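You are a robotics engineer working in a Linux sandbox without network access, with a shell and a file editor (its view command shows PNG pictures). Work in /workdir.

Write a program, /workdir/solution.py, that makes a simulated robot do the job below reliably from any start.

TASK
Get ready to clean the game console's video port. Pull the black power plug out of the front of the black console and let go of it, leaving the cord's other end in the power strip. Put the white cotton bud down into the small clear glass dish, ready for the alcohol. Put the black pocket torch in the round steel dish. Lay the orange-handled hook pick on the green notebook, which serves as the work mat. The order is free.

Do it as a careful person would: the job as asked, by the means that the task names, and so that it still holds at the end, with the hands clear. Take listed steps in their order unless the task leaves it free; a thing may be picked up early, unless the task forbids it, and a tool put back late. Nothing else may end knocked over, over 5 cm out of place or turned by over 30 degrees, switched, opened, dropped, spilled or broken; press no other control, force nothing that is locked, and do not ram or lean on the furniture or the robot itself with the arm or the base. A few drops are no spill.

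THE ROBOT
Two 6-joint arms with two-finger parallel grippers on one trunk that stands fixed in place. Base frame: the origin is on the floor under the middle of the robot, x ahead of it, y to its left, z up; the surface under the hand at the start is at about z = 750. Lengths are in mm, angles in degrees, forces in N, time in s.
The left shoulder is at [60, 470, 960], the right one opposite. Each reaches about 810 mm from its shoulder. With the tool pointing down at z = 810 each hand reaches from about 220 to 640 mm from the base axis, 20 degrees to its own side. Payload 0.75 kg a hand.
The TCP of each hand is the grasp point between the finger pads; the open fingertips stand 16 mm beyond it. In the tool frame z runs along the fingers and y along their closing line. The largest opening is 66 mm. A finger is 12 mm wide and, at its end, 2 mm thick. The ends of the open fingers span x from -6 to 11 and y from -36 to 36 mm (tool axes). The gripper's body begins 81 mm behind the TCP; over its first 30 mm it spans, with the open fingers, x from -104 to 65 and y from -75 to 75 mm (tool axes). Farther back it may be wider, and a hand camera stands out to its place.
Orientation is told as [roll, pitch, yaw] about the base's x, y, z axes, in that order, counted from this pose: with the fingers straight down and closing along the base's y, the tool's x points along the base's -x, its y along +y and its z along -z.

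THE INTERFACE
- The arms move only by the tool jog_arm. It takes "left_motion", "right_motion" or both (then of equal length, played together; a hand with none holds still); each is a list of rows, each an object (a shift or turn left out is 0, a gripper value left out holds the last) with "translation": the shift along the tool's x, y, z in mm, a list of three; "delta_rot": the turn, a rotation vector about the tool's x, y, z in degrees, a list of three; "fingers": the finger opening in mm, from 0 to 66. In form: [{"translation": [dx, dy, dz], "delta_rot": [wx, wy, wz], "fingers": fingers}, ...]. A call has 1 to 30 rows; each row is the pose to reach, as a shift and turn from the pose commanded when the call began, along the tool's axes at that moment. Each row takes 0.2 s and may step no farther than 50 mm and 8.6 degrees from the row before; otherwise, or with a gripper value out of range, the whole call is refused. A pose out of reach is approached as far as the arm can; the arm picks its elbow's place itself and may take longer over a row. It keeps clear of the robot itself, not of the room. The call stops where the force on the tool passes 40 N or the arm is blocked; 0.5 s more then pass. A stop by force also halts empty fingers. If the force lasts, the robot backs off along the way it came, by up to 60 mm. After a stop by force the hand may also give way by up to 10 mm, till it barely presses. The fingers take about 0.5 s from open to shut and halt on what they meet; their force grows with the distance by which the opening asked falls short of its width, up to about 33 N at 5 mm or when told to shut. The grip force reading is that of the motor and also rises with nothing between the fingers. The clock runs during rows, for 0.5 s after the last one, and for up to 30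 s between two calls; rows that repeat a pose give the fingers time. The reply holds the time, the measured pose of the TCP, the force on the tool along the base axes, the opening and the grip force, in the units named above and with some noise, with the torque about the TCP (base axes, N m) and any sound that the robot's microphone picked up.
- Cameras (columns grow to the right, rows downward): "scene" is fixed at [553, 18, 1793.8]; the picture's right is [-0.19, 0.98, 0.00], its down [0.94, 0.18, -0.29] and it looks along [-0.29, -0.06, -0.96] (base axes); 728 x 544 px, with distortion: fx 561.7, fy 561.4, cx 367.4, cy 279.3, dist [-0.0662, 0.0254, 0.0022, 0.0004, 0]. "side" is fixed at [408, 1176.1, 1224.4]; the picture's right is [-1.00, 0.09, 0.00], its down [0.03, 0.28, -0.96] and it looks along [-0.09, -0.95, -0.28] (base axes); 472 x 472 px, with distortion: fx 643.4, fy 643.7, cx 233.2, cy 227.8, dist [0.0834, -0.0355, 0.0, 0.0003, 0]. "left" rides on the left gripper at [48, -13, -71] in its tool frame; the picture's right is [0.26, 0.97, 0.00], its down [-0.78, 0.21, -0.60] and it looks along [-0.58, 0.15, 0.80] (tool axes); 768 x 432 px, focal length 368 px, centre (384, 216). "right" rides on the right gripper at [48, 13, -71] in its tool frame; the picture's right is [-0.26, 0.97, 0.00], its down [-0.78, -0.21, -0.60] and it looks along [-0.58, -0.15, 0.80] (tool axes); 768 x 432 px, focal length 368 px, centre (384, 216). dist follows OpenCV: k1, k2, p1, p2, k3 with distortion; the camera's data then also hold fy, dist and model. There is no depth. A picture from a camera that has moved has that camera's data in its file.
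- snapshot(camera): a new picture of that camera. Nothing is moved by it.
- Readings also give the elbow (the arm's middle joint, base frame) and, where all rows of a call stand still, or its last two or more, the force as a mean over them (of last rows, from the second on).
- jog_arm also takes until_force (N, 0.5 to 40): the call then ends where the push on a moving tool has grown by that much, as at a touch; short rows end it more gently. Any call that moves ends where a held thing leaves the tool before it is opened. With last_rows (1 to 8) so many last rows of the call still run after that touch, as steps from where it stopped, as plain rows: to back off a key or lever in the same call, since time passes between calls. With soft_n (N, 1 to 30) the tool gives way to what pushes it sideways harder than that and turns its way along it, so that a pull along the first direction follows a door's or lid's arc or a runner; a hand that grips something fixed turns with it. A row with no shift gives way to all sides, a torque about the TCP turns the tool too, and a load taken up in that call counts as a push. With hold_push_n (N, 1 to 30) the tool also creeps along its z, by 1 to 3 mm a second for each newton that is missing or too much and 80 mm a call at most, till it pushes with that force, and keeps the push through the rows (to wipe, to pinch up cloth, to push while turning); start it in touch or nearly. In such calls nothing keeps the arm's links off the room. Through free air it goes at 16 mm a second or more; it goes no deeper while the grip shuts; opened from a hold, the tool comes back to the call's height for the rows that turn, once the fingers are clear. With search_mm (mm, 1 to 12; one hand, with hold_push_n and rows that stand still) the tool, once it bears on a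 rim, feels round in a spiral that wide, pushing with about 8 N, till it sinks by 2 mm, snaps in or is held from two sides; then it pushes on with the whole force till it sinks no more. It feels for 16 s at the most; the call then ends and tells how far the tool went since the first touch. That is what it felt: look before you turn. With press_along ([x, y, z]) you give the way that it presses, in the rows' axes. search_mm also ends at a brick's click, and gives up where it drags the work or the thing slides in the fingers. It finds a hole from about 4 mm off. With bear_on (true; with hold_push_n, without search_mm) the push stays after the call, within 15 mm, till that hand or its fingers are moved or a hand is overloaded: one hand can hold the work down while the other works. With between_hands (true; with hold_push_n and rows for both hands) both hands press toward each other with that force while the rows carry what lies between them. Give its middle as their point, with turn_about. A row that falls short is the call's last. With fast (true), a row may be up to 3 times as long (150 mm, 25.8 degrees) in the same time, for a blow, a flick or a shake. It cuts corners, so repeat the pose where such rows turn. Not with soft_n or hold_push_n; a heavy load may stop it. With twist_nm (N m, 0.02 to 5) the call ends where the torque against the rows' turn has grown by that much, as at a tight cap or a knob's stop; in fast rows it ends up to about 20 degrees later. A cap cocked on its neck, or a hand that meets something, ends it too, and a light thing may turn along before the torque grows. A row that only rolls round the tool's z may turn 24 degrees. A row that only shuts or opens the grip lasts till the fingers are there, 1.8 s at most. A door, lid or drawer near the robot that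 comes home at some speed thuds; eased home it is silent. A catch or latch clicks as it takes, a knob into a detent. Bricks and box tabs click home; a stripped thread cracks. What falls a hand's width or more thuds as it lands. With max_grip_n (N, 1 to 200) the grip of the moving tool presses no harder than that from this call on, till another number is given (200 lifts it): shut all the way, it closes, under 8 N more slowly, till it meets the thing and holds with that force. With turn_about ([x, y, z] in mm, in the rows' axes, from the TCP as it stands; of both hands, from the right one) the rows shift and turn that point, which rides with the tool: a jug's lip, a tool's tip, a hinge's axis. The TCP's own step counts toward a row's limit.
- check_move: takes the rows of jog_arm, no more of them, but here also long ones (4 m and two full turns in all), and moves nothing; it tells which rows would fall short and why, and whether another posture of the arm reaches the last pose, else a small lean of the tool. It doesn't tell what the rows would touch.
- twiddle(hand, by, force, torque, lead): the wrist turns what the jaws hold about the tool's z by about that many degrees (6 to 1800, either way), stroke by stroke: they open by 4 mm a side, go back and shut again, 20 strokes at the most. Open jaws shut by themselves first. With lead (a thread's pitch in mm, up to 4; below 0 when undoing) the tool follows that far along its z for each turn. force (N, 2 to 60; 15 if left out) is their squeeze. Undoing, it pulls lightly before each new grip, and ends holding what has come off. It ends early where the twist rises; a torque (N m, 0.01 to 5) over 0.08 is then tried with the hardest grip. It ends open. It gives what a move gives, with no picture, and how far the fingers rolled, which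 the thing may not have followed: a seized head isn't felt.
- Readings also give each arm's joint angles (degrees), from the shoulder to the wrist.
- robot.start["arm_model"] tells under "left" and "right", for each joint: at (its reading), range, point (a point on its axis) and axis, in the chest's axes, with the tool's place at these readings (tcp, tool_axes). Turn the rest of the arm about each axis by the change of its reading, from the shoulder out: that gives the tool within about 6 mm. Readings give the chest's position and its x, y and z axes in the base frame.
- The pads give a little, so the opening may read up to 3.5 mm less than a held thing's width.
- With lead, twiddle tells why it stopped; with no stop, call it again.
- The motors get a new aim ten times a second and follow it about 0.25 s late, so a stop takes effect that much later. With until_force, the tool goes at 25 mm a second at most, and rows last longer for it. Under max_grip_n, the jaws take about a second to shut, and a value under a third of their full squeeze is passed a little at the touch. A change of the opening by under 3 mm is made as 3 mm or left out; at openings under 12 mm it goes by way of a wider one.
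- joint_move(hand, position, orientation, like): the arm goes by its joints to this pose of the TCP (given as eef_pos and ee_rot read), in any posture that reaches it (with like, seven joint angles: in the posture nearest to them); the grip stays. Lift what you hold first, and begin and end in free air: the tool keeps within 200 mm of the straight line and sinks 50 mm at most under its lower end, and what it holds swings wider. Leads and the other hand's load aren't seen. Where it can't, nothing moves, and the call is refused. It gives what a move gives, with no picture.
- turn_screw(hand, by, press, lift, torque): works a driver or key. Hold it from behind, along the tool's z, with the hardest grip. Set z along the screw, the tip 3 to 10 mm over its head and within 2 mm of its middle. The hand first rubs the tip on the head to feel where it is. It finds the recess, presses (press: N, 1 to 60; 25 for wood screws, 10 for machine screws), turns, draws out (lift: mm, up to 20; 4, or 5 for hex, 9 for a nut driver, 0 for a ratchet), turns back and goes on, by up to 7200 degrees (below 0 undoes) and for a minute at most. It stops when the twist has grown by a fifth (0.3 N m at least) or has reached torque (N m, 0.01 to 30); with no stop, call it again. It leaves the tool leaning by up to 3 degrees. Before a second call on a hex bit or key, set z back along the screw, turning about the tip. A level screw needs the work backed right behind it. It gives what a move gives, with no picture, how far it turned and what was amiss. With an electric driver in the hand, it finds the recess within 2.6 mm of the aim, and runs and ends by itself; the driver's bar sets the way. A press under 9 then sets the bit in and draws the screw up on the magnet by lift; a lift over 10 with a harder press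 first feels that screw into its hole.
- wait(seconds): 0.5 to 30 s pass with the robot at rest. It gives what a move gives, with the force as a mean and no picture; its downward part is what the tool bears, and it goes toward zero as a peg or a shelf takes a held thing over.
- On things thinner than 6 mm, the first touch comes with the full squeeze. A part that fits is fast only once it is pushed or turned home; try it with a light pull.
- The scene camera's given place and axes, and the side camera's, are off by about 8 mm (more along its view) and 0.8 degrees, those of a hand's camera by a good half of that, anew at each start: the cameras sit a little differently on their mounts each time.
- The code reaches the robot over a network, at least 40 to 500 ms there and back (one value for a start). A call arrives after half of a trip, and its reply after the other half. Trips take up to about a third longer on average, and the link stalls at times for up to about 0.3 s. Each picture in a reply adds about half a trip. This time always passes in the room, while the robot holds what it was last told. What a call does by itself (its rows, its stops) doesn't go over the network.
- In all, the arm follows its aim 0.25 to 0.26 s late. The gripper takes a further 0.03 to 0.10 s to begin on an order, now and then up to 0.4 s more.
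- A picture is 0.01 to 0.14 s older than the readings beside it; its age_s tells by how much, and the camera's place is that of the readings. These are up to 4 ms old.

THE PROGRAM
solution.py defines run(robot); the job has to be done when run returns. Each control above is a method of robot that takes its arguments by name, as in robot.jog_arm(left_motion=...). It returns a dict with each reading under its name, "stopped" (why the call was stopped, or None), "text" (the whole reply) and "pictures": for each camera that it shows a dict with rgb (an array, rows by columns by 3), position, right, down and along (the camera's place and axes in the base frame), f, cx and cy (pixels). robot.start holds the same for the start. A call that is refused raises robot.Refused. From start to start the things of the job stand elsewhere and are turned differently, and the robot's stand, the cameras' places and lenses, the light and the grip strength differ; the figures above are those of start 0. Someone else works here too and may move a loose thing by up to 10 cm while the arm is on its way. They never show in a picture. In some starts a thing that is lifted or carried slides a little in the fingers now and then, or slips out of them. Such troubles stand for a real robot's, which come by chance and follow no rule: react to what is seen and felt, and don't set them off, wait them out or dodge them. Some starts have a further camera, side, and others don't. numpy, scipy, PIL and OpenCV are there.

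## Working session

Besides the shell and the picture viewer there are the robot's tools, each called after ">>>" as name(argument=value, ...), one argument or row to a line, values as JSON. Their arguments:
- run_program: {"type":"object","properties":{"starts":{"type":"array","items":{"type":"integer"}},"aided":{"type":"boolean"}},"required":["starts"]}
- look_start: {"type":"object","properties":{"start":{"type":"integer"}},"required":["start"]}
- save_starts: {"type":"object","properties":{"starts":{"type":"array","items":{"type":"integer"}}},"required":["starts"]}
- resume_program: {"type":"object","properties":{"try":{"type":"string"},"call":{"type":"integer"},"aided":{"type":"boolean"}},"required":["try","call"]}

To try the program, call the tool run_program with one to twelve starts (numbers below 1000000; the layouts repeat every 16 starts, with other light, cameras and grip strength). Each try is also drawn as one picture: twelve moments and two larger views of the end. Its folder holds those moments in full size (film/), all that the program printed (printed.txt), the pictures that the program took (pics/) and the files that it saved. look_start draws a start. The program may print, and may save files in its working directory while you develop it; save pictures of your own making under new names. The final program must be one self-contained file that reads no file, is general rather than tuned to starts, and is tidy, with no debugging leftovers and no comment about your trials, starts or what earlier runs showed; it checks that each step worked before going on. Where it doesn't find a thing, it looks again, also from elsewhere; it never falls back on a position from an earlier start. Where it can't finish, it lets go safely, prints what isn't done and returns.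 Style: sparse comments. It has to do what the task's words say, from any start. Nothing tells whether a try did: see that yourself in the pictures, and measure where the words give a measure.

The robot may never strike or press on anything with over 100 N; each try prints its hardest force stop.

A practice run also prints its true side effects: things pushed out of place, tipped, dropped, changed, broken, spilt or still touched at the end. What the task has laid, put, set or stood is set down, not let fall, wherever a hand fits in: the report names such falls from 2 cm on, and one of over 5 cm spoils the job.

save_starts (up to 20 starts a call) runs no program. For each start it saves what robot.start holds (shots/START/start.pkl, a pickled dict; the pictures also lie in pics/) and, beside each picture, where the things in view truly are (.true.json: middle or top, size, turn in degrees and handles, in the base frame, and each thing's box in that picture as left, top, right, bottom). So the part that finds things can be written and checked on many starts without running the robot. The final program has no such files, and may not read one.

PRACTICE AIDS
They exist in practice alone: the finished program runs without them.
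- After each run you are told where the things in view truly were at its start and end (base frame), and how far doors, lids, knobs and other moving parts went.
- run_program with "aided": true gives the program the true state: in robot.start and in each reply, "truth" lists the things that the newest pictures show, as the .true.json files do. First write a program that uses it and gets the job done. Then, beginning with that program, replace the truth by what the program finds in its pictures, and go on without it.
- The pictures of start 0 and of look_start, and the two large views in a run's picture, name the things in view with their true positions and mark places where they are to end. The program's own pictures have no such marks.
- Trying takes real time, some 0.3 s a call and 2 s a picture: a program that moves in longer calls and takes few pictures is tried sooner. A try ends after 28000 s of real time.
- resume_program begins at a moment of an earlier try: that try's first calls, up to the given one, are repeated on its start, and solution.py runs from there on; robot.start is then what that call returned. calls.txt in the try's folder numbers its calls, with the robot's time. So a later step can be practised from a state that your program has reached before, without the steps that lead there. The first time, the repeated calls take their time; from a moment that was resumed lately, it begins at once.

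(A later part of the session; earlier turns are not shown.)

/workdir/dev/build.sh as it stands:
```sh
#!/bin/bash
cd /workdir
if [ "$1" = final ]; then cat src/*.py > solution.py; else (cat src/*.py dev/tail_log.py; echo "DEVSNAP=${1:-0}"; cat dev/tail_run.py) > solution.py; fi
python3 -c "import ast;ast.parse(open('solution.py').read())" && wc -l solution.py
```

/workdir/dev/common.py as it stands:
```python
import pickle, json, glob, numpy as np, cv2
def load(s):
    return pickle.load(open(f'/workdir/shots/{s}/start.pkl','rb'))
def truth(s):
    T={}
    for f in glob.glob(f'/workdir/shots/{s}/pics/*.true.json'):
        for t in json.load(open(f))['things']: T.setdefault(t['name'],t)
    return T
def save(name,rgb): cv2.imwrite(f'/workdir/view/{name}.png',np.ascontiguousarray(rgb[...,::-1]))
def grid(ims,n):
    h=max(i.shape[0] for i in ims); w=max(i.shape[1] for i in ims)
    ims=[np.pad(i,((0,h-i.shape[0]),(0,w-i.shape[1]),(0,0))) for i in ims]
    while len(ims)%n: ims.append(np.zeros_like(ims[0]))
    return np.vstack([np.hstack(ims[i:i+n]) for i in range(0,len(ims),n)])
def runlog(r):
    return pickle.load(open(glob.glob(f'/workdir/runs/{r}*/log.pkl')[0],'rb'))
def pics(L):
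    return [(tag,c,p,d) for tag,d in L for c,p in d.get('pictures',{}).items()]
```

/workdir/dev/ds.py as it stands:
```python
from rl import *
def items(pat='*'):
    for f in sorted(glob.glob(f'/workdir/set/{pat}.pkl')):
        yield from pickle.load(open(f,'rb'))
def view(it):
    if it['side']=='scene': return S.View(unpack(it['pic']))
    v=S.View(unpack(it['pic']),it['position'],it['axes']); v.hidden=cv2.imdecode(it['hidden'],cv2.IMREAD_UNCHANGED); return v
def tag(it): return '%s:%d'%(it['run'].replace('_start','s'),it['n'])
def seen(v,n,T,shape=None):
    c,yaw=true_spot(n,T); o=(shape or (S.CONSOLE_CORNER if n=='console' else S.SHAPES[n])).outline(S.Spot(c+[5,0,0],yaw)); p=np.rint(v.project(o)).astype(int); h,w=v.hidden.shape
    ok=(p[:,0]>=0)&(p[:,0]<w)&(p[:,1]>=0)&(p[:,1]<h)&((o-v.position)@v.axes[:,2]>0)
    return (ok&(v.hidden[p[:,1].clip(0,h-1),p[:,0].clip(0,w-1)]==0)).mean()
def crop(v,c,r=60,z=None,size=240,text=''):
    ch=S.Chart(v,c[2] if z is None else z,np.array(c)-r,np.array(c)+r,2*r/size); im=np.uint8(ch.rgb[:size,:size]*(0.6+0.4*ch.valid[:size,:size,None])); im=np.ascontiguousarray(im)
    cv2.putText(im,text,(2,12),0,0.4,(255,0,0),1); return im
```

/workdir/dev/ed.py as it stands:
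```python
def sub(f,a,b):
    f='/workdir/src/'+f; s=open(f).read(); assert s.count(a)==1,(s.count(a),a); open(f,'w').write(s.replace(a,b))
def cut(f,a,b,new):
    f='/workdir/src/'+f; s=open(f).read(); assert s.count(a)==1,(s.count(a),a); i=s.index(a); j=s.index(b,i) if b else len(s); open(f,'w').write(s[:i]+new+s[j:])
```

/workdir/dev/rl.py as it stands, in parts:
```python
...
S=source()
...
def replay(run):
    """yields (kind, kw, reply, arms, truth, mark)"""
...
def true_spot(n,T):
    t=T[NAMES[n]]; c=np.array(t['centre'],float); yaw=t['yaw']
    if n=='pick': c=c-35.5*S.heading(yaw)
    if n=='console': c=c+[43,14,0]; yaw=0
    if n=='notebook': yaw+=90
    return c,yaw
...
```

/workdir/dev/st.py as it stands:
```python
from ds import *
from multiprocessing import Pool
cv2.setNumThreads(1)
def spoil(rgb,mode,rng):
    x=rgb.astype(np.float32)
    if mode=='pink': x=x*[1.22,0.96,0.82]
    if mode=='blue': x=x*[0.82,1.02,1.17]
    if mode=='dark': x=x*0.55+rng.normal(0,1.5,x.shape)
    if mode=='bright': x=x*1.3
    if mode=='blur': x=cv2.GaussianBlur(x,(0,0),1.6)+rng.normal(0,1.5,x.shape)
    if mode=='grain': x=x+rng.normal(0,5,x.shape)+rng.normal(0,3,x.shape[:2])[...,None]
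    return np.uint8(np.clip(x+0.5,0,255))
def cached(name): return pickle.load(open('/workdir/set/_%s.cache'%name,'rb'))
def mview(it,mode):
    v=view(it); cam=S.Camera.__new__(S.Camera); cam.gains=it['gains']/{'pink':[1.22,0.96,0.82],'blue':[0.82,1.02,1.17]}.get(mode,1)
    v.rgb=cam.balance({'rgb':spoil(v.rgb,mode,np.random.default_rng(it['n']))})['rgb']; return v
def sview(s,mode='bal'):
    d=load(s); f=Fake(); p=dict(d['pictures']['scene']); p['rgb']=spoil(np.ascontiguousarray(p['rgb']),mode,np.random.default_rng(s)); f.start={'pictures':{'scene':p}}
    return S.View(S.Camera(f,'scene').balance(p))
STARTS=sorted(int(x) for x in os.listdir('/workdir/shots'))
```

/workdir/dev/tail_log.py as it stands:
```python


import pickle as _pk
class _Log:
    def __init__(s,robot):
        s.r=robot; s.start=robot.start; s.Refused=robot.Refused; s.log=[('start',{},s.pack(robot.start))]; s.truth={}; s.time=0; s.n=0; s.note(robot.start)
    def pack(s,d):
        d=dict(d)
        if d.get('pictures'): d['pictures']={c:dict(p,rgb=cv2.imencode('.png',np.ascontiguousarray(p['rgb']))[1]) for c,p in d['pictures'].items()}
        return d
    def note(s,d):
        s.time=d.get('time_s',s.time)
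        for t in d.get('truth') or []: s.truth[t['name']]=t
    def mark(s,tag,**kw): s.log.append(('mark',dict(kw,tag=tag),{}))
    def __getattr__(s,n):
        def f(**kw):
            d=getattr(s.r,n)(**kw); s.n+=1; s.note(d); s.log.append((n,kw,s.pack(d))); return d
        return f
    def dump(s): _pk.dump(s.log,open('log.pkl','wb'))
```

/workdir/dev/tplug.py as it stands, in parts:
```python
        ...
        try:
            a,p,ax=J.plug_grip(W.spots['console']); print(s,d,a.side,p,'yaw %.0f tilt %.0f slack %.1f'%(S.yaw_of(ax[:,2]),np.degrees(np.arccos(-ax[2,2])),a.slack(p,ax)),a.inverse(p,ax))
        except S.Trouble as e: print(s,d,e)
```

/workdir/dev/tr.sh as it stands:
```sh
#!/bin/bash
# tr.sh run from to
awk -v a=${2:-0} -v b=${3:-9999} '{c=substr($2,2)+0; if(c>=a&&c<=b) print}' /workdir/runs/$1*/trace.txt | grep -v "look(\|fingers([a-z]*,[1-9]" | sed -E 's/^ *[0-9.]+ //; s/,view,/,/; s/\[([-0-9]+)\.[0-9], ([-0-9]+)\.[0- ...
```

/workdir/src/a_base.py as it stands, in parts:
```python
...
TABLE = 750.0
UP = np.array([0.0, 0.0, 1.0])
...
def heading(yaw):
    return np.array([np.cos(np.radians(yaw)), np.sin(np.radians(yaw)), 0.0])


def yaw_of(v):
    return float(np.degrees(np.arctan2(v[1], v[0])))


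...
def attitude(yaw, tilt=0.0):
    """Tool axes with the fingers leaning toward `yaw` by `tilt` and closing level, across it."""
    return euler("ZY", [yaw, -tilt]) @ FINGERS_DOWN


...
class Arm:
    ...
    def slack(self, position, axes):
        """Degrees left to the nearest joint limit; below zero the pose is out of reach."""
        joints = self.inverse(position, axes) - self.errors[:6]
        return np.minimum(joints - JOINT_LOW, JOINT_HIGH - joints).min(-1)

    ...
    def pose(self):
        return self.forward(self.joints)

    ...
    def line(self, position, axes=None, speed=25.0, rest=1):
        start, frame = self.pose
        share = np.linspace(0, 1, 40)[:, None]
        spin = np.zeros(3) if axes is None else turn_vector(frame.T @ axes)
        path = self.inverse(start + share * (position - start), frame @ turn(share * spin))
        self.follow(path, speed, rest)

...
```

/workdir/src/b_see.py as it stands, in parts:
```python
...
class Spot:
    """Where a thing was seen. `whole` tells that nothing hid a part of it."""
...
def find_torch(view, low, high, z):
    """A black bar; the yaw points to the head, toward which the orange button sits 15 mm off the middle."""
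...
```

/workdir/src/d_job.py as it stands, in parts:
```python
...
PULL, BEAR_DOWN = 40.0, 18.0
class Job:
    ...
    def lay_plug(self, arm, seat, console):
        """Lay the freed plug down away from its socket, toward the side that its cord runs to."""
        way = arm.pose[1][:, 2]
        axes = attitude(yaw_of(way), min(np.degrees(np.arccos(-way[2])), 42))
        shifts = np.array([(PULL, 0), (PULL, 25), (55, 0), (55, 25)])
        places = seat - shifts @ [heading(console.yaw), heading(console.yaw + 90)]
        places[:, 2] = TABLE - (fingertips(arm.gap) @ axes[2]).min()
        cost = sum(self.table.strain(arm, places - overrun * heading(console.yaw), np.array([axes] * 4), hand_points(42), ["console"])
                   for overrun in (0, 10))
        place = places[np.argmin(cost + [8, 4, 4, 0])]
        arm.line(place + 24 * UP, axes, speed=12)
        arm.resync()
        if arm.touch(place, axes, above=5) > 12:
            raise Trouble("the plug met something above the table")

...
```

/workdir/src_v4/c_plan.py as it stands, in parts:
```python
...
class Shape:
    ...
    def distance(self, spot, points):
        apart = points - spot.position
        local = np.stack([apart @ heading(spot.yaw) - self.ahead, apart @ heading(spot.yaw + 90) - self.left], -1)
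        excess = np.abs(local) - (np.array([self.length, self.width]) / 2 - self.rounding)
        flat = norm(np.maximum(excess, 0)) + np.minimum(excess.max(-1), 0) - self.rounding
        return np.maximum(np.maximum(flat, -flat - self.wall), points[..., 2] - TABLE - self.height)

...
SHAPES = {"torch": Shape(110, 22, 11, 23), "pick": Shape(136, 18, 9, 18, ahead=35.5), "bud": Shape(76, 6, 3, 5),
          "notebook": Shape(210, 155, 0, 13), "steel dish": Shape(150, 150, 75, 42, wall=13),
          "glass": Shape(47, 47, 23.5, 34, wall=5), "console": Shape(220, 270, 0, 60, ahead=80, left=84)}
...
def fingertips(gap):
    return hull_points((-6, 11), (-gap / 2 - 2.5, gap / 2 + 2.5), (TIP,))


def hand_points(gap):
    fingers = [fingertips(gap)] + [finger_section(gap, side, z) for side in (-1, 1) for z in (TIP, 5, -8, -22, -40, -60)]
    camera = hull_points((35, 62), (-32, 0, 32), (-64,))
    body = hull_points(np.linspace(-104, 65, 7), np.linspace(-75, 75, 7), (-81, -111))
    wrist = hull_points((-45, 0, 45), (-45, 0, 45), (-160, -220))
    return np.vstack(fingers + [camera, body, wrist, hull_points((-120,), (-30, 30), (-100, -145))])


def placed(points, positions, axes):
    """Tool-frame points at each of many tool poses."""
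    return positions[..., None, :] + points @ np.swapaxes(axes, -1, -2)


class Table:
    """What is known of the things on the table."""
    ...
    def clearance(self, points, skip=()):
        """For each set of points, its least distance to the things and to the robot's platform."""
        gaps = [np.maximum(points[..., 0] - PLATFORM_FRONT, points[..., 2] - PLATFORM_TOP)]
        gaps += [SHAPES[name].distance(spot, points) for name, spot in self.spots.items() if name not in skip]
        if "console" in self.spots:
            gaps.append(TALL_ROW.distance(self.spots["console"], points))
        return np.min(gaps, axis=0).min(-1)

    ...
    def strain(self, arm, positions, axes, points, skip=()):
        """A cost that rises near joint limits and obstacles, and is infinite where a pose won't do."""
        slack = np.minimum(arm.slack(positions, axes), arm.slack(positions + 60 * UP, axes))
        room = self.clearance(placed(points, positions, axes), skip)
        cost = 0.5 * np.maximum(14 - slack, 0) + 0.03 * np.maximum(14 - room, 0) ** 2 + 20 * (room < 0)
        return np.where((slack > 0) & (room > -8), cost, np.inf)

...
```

```bash
cd /workdir/dev; python3 - <<'EOF'
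from st import *
ims=[]
for it in cached('torch'):
    if tag(it) not in('024s58:64','024s58:76','024s60:78','026s74:64','026s74:110'): continue
    c,yaw=true_spot('torch',it['T']); fl=13 if c[2]>768 else 0
    v=mview(it,'bal'); sp=S.find_torch(v,it['guess']-175,it['guess']+175,750.+fl)
    print(tag(it),c,yaw,[(s.position[:2].round().tolist(),round(s.yaw),round(float(s.score),2),s.whole) for s in sp[:3]])
    ims.append(crop(v,c+[6,0,0],95,size=240,text=tag(it)))
save('m',grid(ims,5))
EOF
cd ..; dev/tr.sh 024_start60 70 84; dev/tr.sh 024_start58 60 80
```

```text
024s58:64 [ 481. -270.  760.] -91.0 [([471.0, -268.0], 269, 1.17, True), ([471.0, -268.0], 269, 1.05, True), ([470.0, -268.0], 269, 0.86, True)]
024s58:76 [ 469. -221.  760.] -92.0 [([459.0, -217.0], 268, 1.12, True), ([459.0, -217.0], 268, 1.01, True), ([459.0, -217.0], 268, 0.85, True)]
024s60:78 [ 352. -272.  760.] -91.0 [([363.0, -272.0], 90, 0.62, False), ([362.0, -272.0], 90, 0.62, False), ([363.0, -270.0], 91, 0.61, False)]
026s74:64 [ 481. -270.  760.] -91.0 [([472.0, -274.0], 269, 1.15, True), ([473.0, -274.0], 269, 0.94, True), ([473.0, -274.0], 269, 0.77, True)]
026s74:110 [ 326. -321.  774.] -94.0 [([318.0, -327.0], 266, 0.89, True), ([318.0, -326.0], 266, 0.86, True), ([318.0, -328.0], 265, 0.84, True)]
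c70 in_place(right,torch) -> False 
c74 detect(view,steel dish,[332,-440,791]) -> Spot(332,-440|0 s0.83) 
c76 detect(view,glass,[430,-187,784]) -> Spot(430,-188|0 s0.87) 
c78 detect(view,torch,[437,-320,760]) -> Spot(363,-272|90 s0.62 part) 
c80 detect(view,torch,[362,-271,760]) -> Spot(359,-272|268 s1.14) 
c82 detect(view,torch,[359,-272,760]) -> Spot(359,-274|268 s1.09) 
c64 detect(view,torch,[473,-269,760]) -> Spot(471,-268|269 s1.17) 
c67 in_place(right,torch) -> False 
c70 detect(view,steel dish,[320,-316,791]) -> Spot(319,-316|0 s0.94) 
c72 detect(view,glass,[526,-210,784]) -> Spot(526,-210|0 s1.12) 
c74 detect(view,pick,[458,-55,758]) -> Spot(458,-55|230 s0.95) 
c76 detect(view,torch,[471,-268,760]) -> Spot(459,-217|268 s1.12) 
c78 detect(view,torch,[459,-217,760]) -> Spot(461,-221|268 s1.18) 
```

View /workdir/view/m.png

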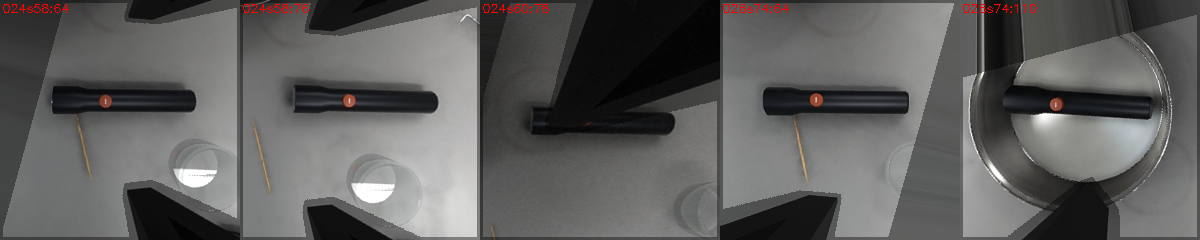

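```bash
cd /workdir; dev/build.sh 0; cd dev; python3 - <<'EOF'
from rl import *
n=0; g=S.Spot(np.array([526.,-210,784]))
for kind,kw,d,A,T,mark in replay('027_start1002'):
    n+=kind not in('mark','start')
    if kind=='jog_arm':
        for a in A.values():
            if a.side+'_motion' in kw:
                pts=S.placed(S.hand_points(a.gap),*a.pose); dd=S.SHAPES['glass'].distance(g,pts); 
                if dd.min()<12: print(n,a.side,a.pose[0].round(),'tilt %.0f'%np.degrees(np.arccos(-a.pose[1][2,2])),'%.0f'%dd.min(),S.hand_points(a.gap)[dd.argmin()])
EOF
cd ..; grep "glass" runs/027_start1002/trace.txt | grep detect | cut -c1-120; grep "pull\|unplug" runs/027_start1002/trace.txt | cut -c1-100
```

```text
1578 solution.py
115 right [ 616. -151.  769.] tilt 36 4 [ 62. -32. -64.]
116 right [ 583. -173.  778.] tilt 35 9 [ 17.4 -25.5 -22. ]
117 right [ 590. -171.  776.] tilt 36 8 [ 62. -32. -64.]
118 right [ 591. -171.  774.] tilt 36 6 [ 62. -32. -64.]
119 right [ 591. -171.  772.] tilt 36 4 [ 62. -32. -64.]
120 right [ 591. -171.  772.] tilt 36 3 [ 62. -32. -64.]
121 right [ 591. -171.  770.] tilt 36 1 [ 62. -32. -64.]
122 right [ 592. -171.  769.] tilt 36 -0 [ 62. -32. -64.]
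123 right [ 592. -170.  769.] tilt 36 -1 [ 62. -32. -64.]
124 right [ 593. -170.  768.] tilt 36 -1 [ 62. -32. -64.]
125 right [ 593. -169.  770.] tilt 36 1 [ 62. -32. -64.]
126 right [ 594. -169.  771.] tilt 36 1 [ 62. -32. -64.]
127 right [ 594. -169.  771.] tilt 36 1 [ 62. -32. -64.]
128 right [ 594. -169.  771.] tilt 36 1 [ 62. -32. -64.]
253 right [ 513. -200.  814.] tilt 50 11 [11.  -3.2 16. ]
254 right [ 514. -200.  810.] tilt 50 8 [11.  -3.2 16. ]
255 right [ 516. -200.  811.] tilt 50 8 [11.   5.9 16. ]
256 right [ 516. -200.  810.] tilt 50 7 [11.   7.9 16. ]
257 right [ 516. -200.  810.] tilt 50 7 [11.  10.4 16. ]
 115.0 c53 detect(view,glass,[531.0, -228.0, 784.5]) -> Spot(526,-210|0 s1.04) 
 449.2 c247 detect(view,glass,[525.8, -210.4, 784.5]) -> Spot(519,-213|0 s1.01) 
 475.9 c261 detect(view,glass,[519.4, -212.6, 784.5]) -> Spot(522,-214|0 s1.03) 
 521.8 c282 detect(view,glass,[522.0, -214.2, 784.5]) -> Spot(520,-213|0 s0.90) 
 207.2 c106 > unplug()
 223.7 c114 > pull(right,[1.0, 0.0, 0.0])
 244.0 c129 unplug() -> False 
 244.0 c129 > unplug()
 248.3 c132 unplug() -> True 
 493.5 c270 > unplug()
 497.5 c272 unplug() -> True 
```

```bash
cd /workdir/dev; python3 - <<'EOF'
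from rl import *
n=0
for kind,kw,d,A,T,mark in replay('027_start1002'):
    n+=kind not in('mark','start')
    if n==114: seat=A['right'].pose[0].copy()
    if n==115: break
a=A['right']; t=S.Table(); t.spots['glass']=S.Spot(np.array([526.,-210,784]))
way=a.pose[1][:,2]; print(seat,S.yaw_of(way))
shifts=np.array([(40,0),(40,25),(55,0),(55,25),(34,0),(34,15)])
for tilt in (36,30,25):
  for dy in (0,-10,10):
    axes=S.attitude(S.yaw_of(way)+dy,tilt)
    places=seat-shifts@[S.heading(0),S.heading(90)]; places[:,2]=750-(S.fingertips(20)@axes[2]).min()
    AX=np.array([axes]*len(places))
    print(tilt,dy,'room',t.clearance(S.placed(S.hand_points(42),places,AX)),'slack',a.slack(places,AX))
EOF
```

```text
[ 644.1 -146.6  786.6] -0.11514598722410573
36 0 room [9.6 6.7 6.6 2.1 8.3 1.5] slack [14.3 17.  16.5 16.5 13.3 15. ]
36 -10 room [12.7  2.8  9.3  4.4 12.7  9.8] slack [11.4 14.5 13.8 16.7 10.3 12.3]
36 10 room [1.4 1.3 1.1 0.7 1.4 9.9] slack [13.5 10.2 12.   8.8 14.1 12.1]
30 0 room [9.8 9.8 8.6 8.6 9.8 9.8] slack [12.7 15.6 15.2 18.  11.6 13.5]
30 -10 room [19.4  8.6 10.   8.5 22.9  9.8] slack [10.  13.4 12.7 15.8  8.8 11. ]
30 10 room [ 9.8  9.8  9.8  8.6  9.8 10.2] slack [14.5 17.2 16.9 16.  13.5 15.2]
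25 0 room [17.  17.  11.8 11.8 17.  17. ] slack [10.6 13.8 13.4 16.4  9.3 11.4]
25 -10 room [20.8 11.8 11.8  9.4 23.2 17. ] slack [ 8.  11.7 11.2 14.5  6.6  9.1]
25 10 room [17.  17.  13.3 11.8 17.  17. ] slack [12.3 15.3 15.  17.8 11.1 13. ]
```

```bash
cd /workdir/dev; python3 - <<'EOF'
from ed import *
s=open('/workdir/src/d_job.py').read()
a=s.index('        way = arm.pose[1][:, 2]\n'); b=s.index('        arm.line(place + 24 * UP')
new='''        way, ahead = arm.pose[1][:, 2], heading(console.yaw)
        tilt = min(np.degrees(np.arccos(-way[2])), 42)
        back, aside, steeper = np.array(list(product((PULL, 55), (0, 25), (0, 5, 10)))).T
        frames = np.array([attitude(yaw_of(way), tilt - angle) for angle in steeper])
        places = seat - np.c_[back, aside] @ [ahead, heading(console.yaw + 90)]
        places[:, 2] = TABLE - (frames[:, 2] @ fingertips(arm.gap).T).min(1)
        cost = sum(self.table.strain(arm, places - overrun * ahead, frames, hand_points(42), ["console"]) for overrun in (0, 10))
        best = np.argmin(cost + 3 * (back == PULL) + 4 * (aside == 0) + 0.25 * steeper)
        place, axes = places[best], frames[best]
'''
open('/workdir/src/d_job.py','w').write(s[:a]+new+s[b:])
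EOF
cd ..; dev/build.sh 0; sed -n '/def lay_plug/,/def unplug/p' src/d_job.py
```

```text
1579 solution.py
    def lay_plug(self, arm, seat, console):
        """Lay the freed plug down away from its socket, toward the side that its cord runs to."""
        way, ahead = arm.pose[1][:, 2], heading(console.yaw)
        tilt = min(np.degrees(np.arccos(-way[2])), 42)
        back, aside, steeper = np.array(list(product((PULL, 55), (0, 25), (0, 5, 10)))).T
        frames = np.array([attitude(yaw_of(way), tilt - angle) for angle in steeper])
        places = seat - np.c_[back, aside] @ [ahead, heading(console.yaw + 90)]
        places[:, 2] = TABLE - (frames[:, 2] @ fingertips(arm.gap).T).min(1)
        cost = sum(self.table.strain(arm, places - overrun * ahead, frames, hand_points(42), ["console"]) for overrun in (0, 10))
        best = np.argmin(cost + 3 * (back == PULL) + 4 * (aside == 0) + 0.25 * steeper)
        place, axes = places[best], frames[best]
        arm.line(place + 24 * UP, axes, speed=12)
        arm.resync()
        if arm.touch(place, axes, above=5) > 12:
            raise Trouble("the plug met something above the table")

    def unplug(self):
```

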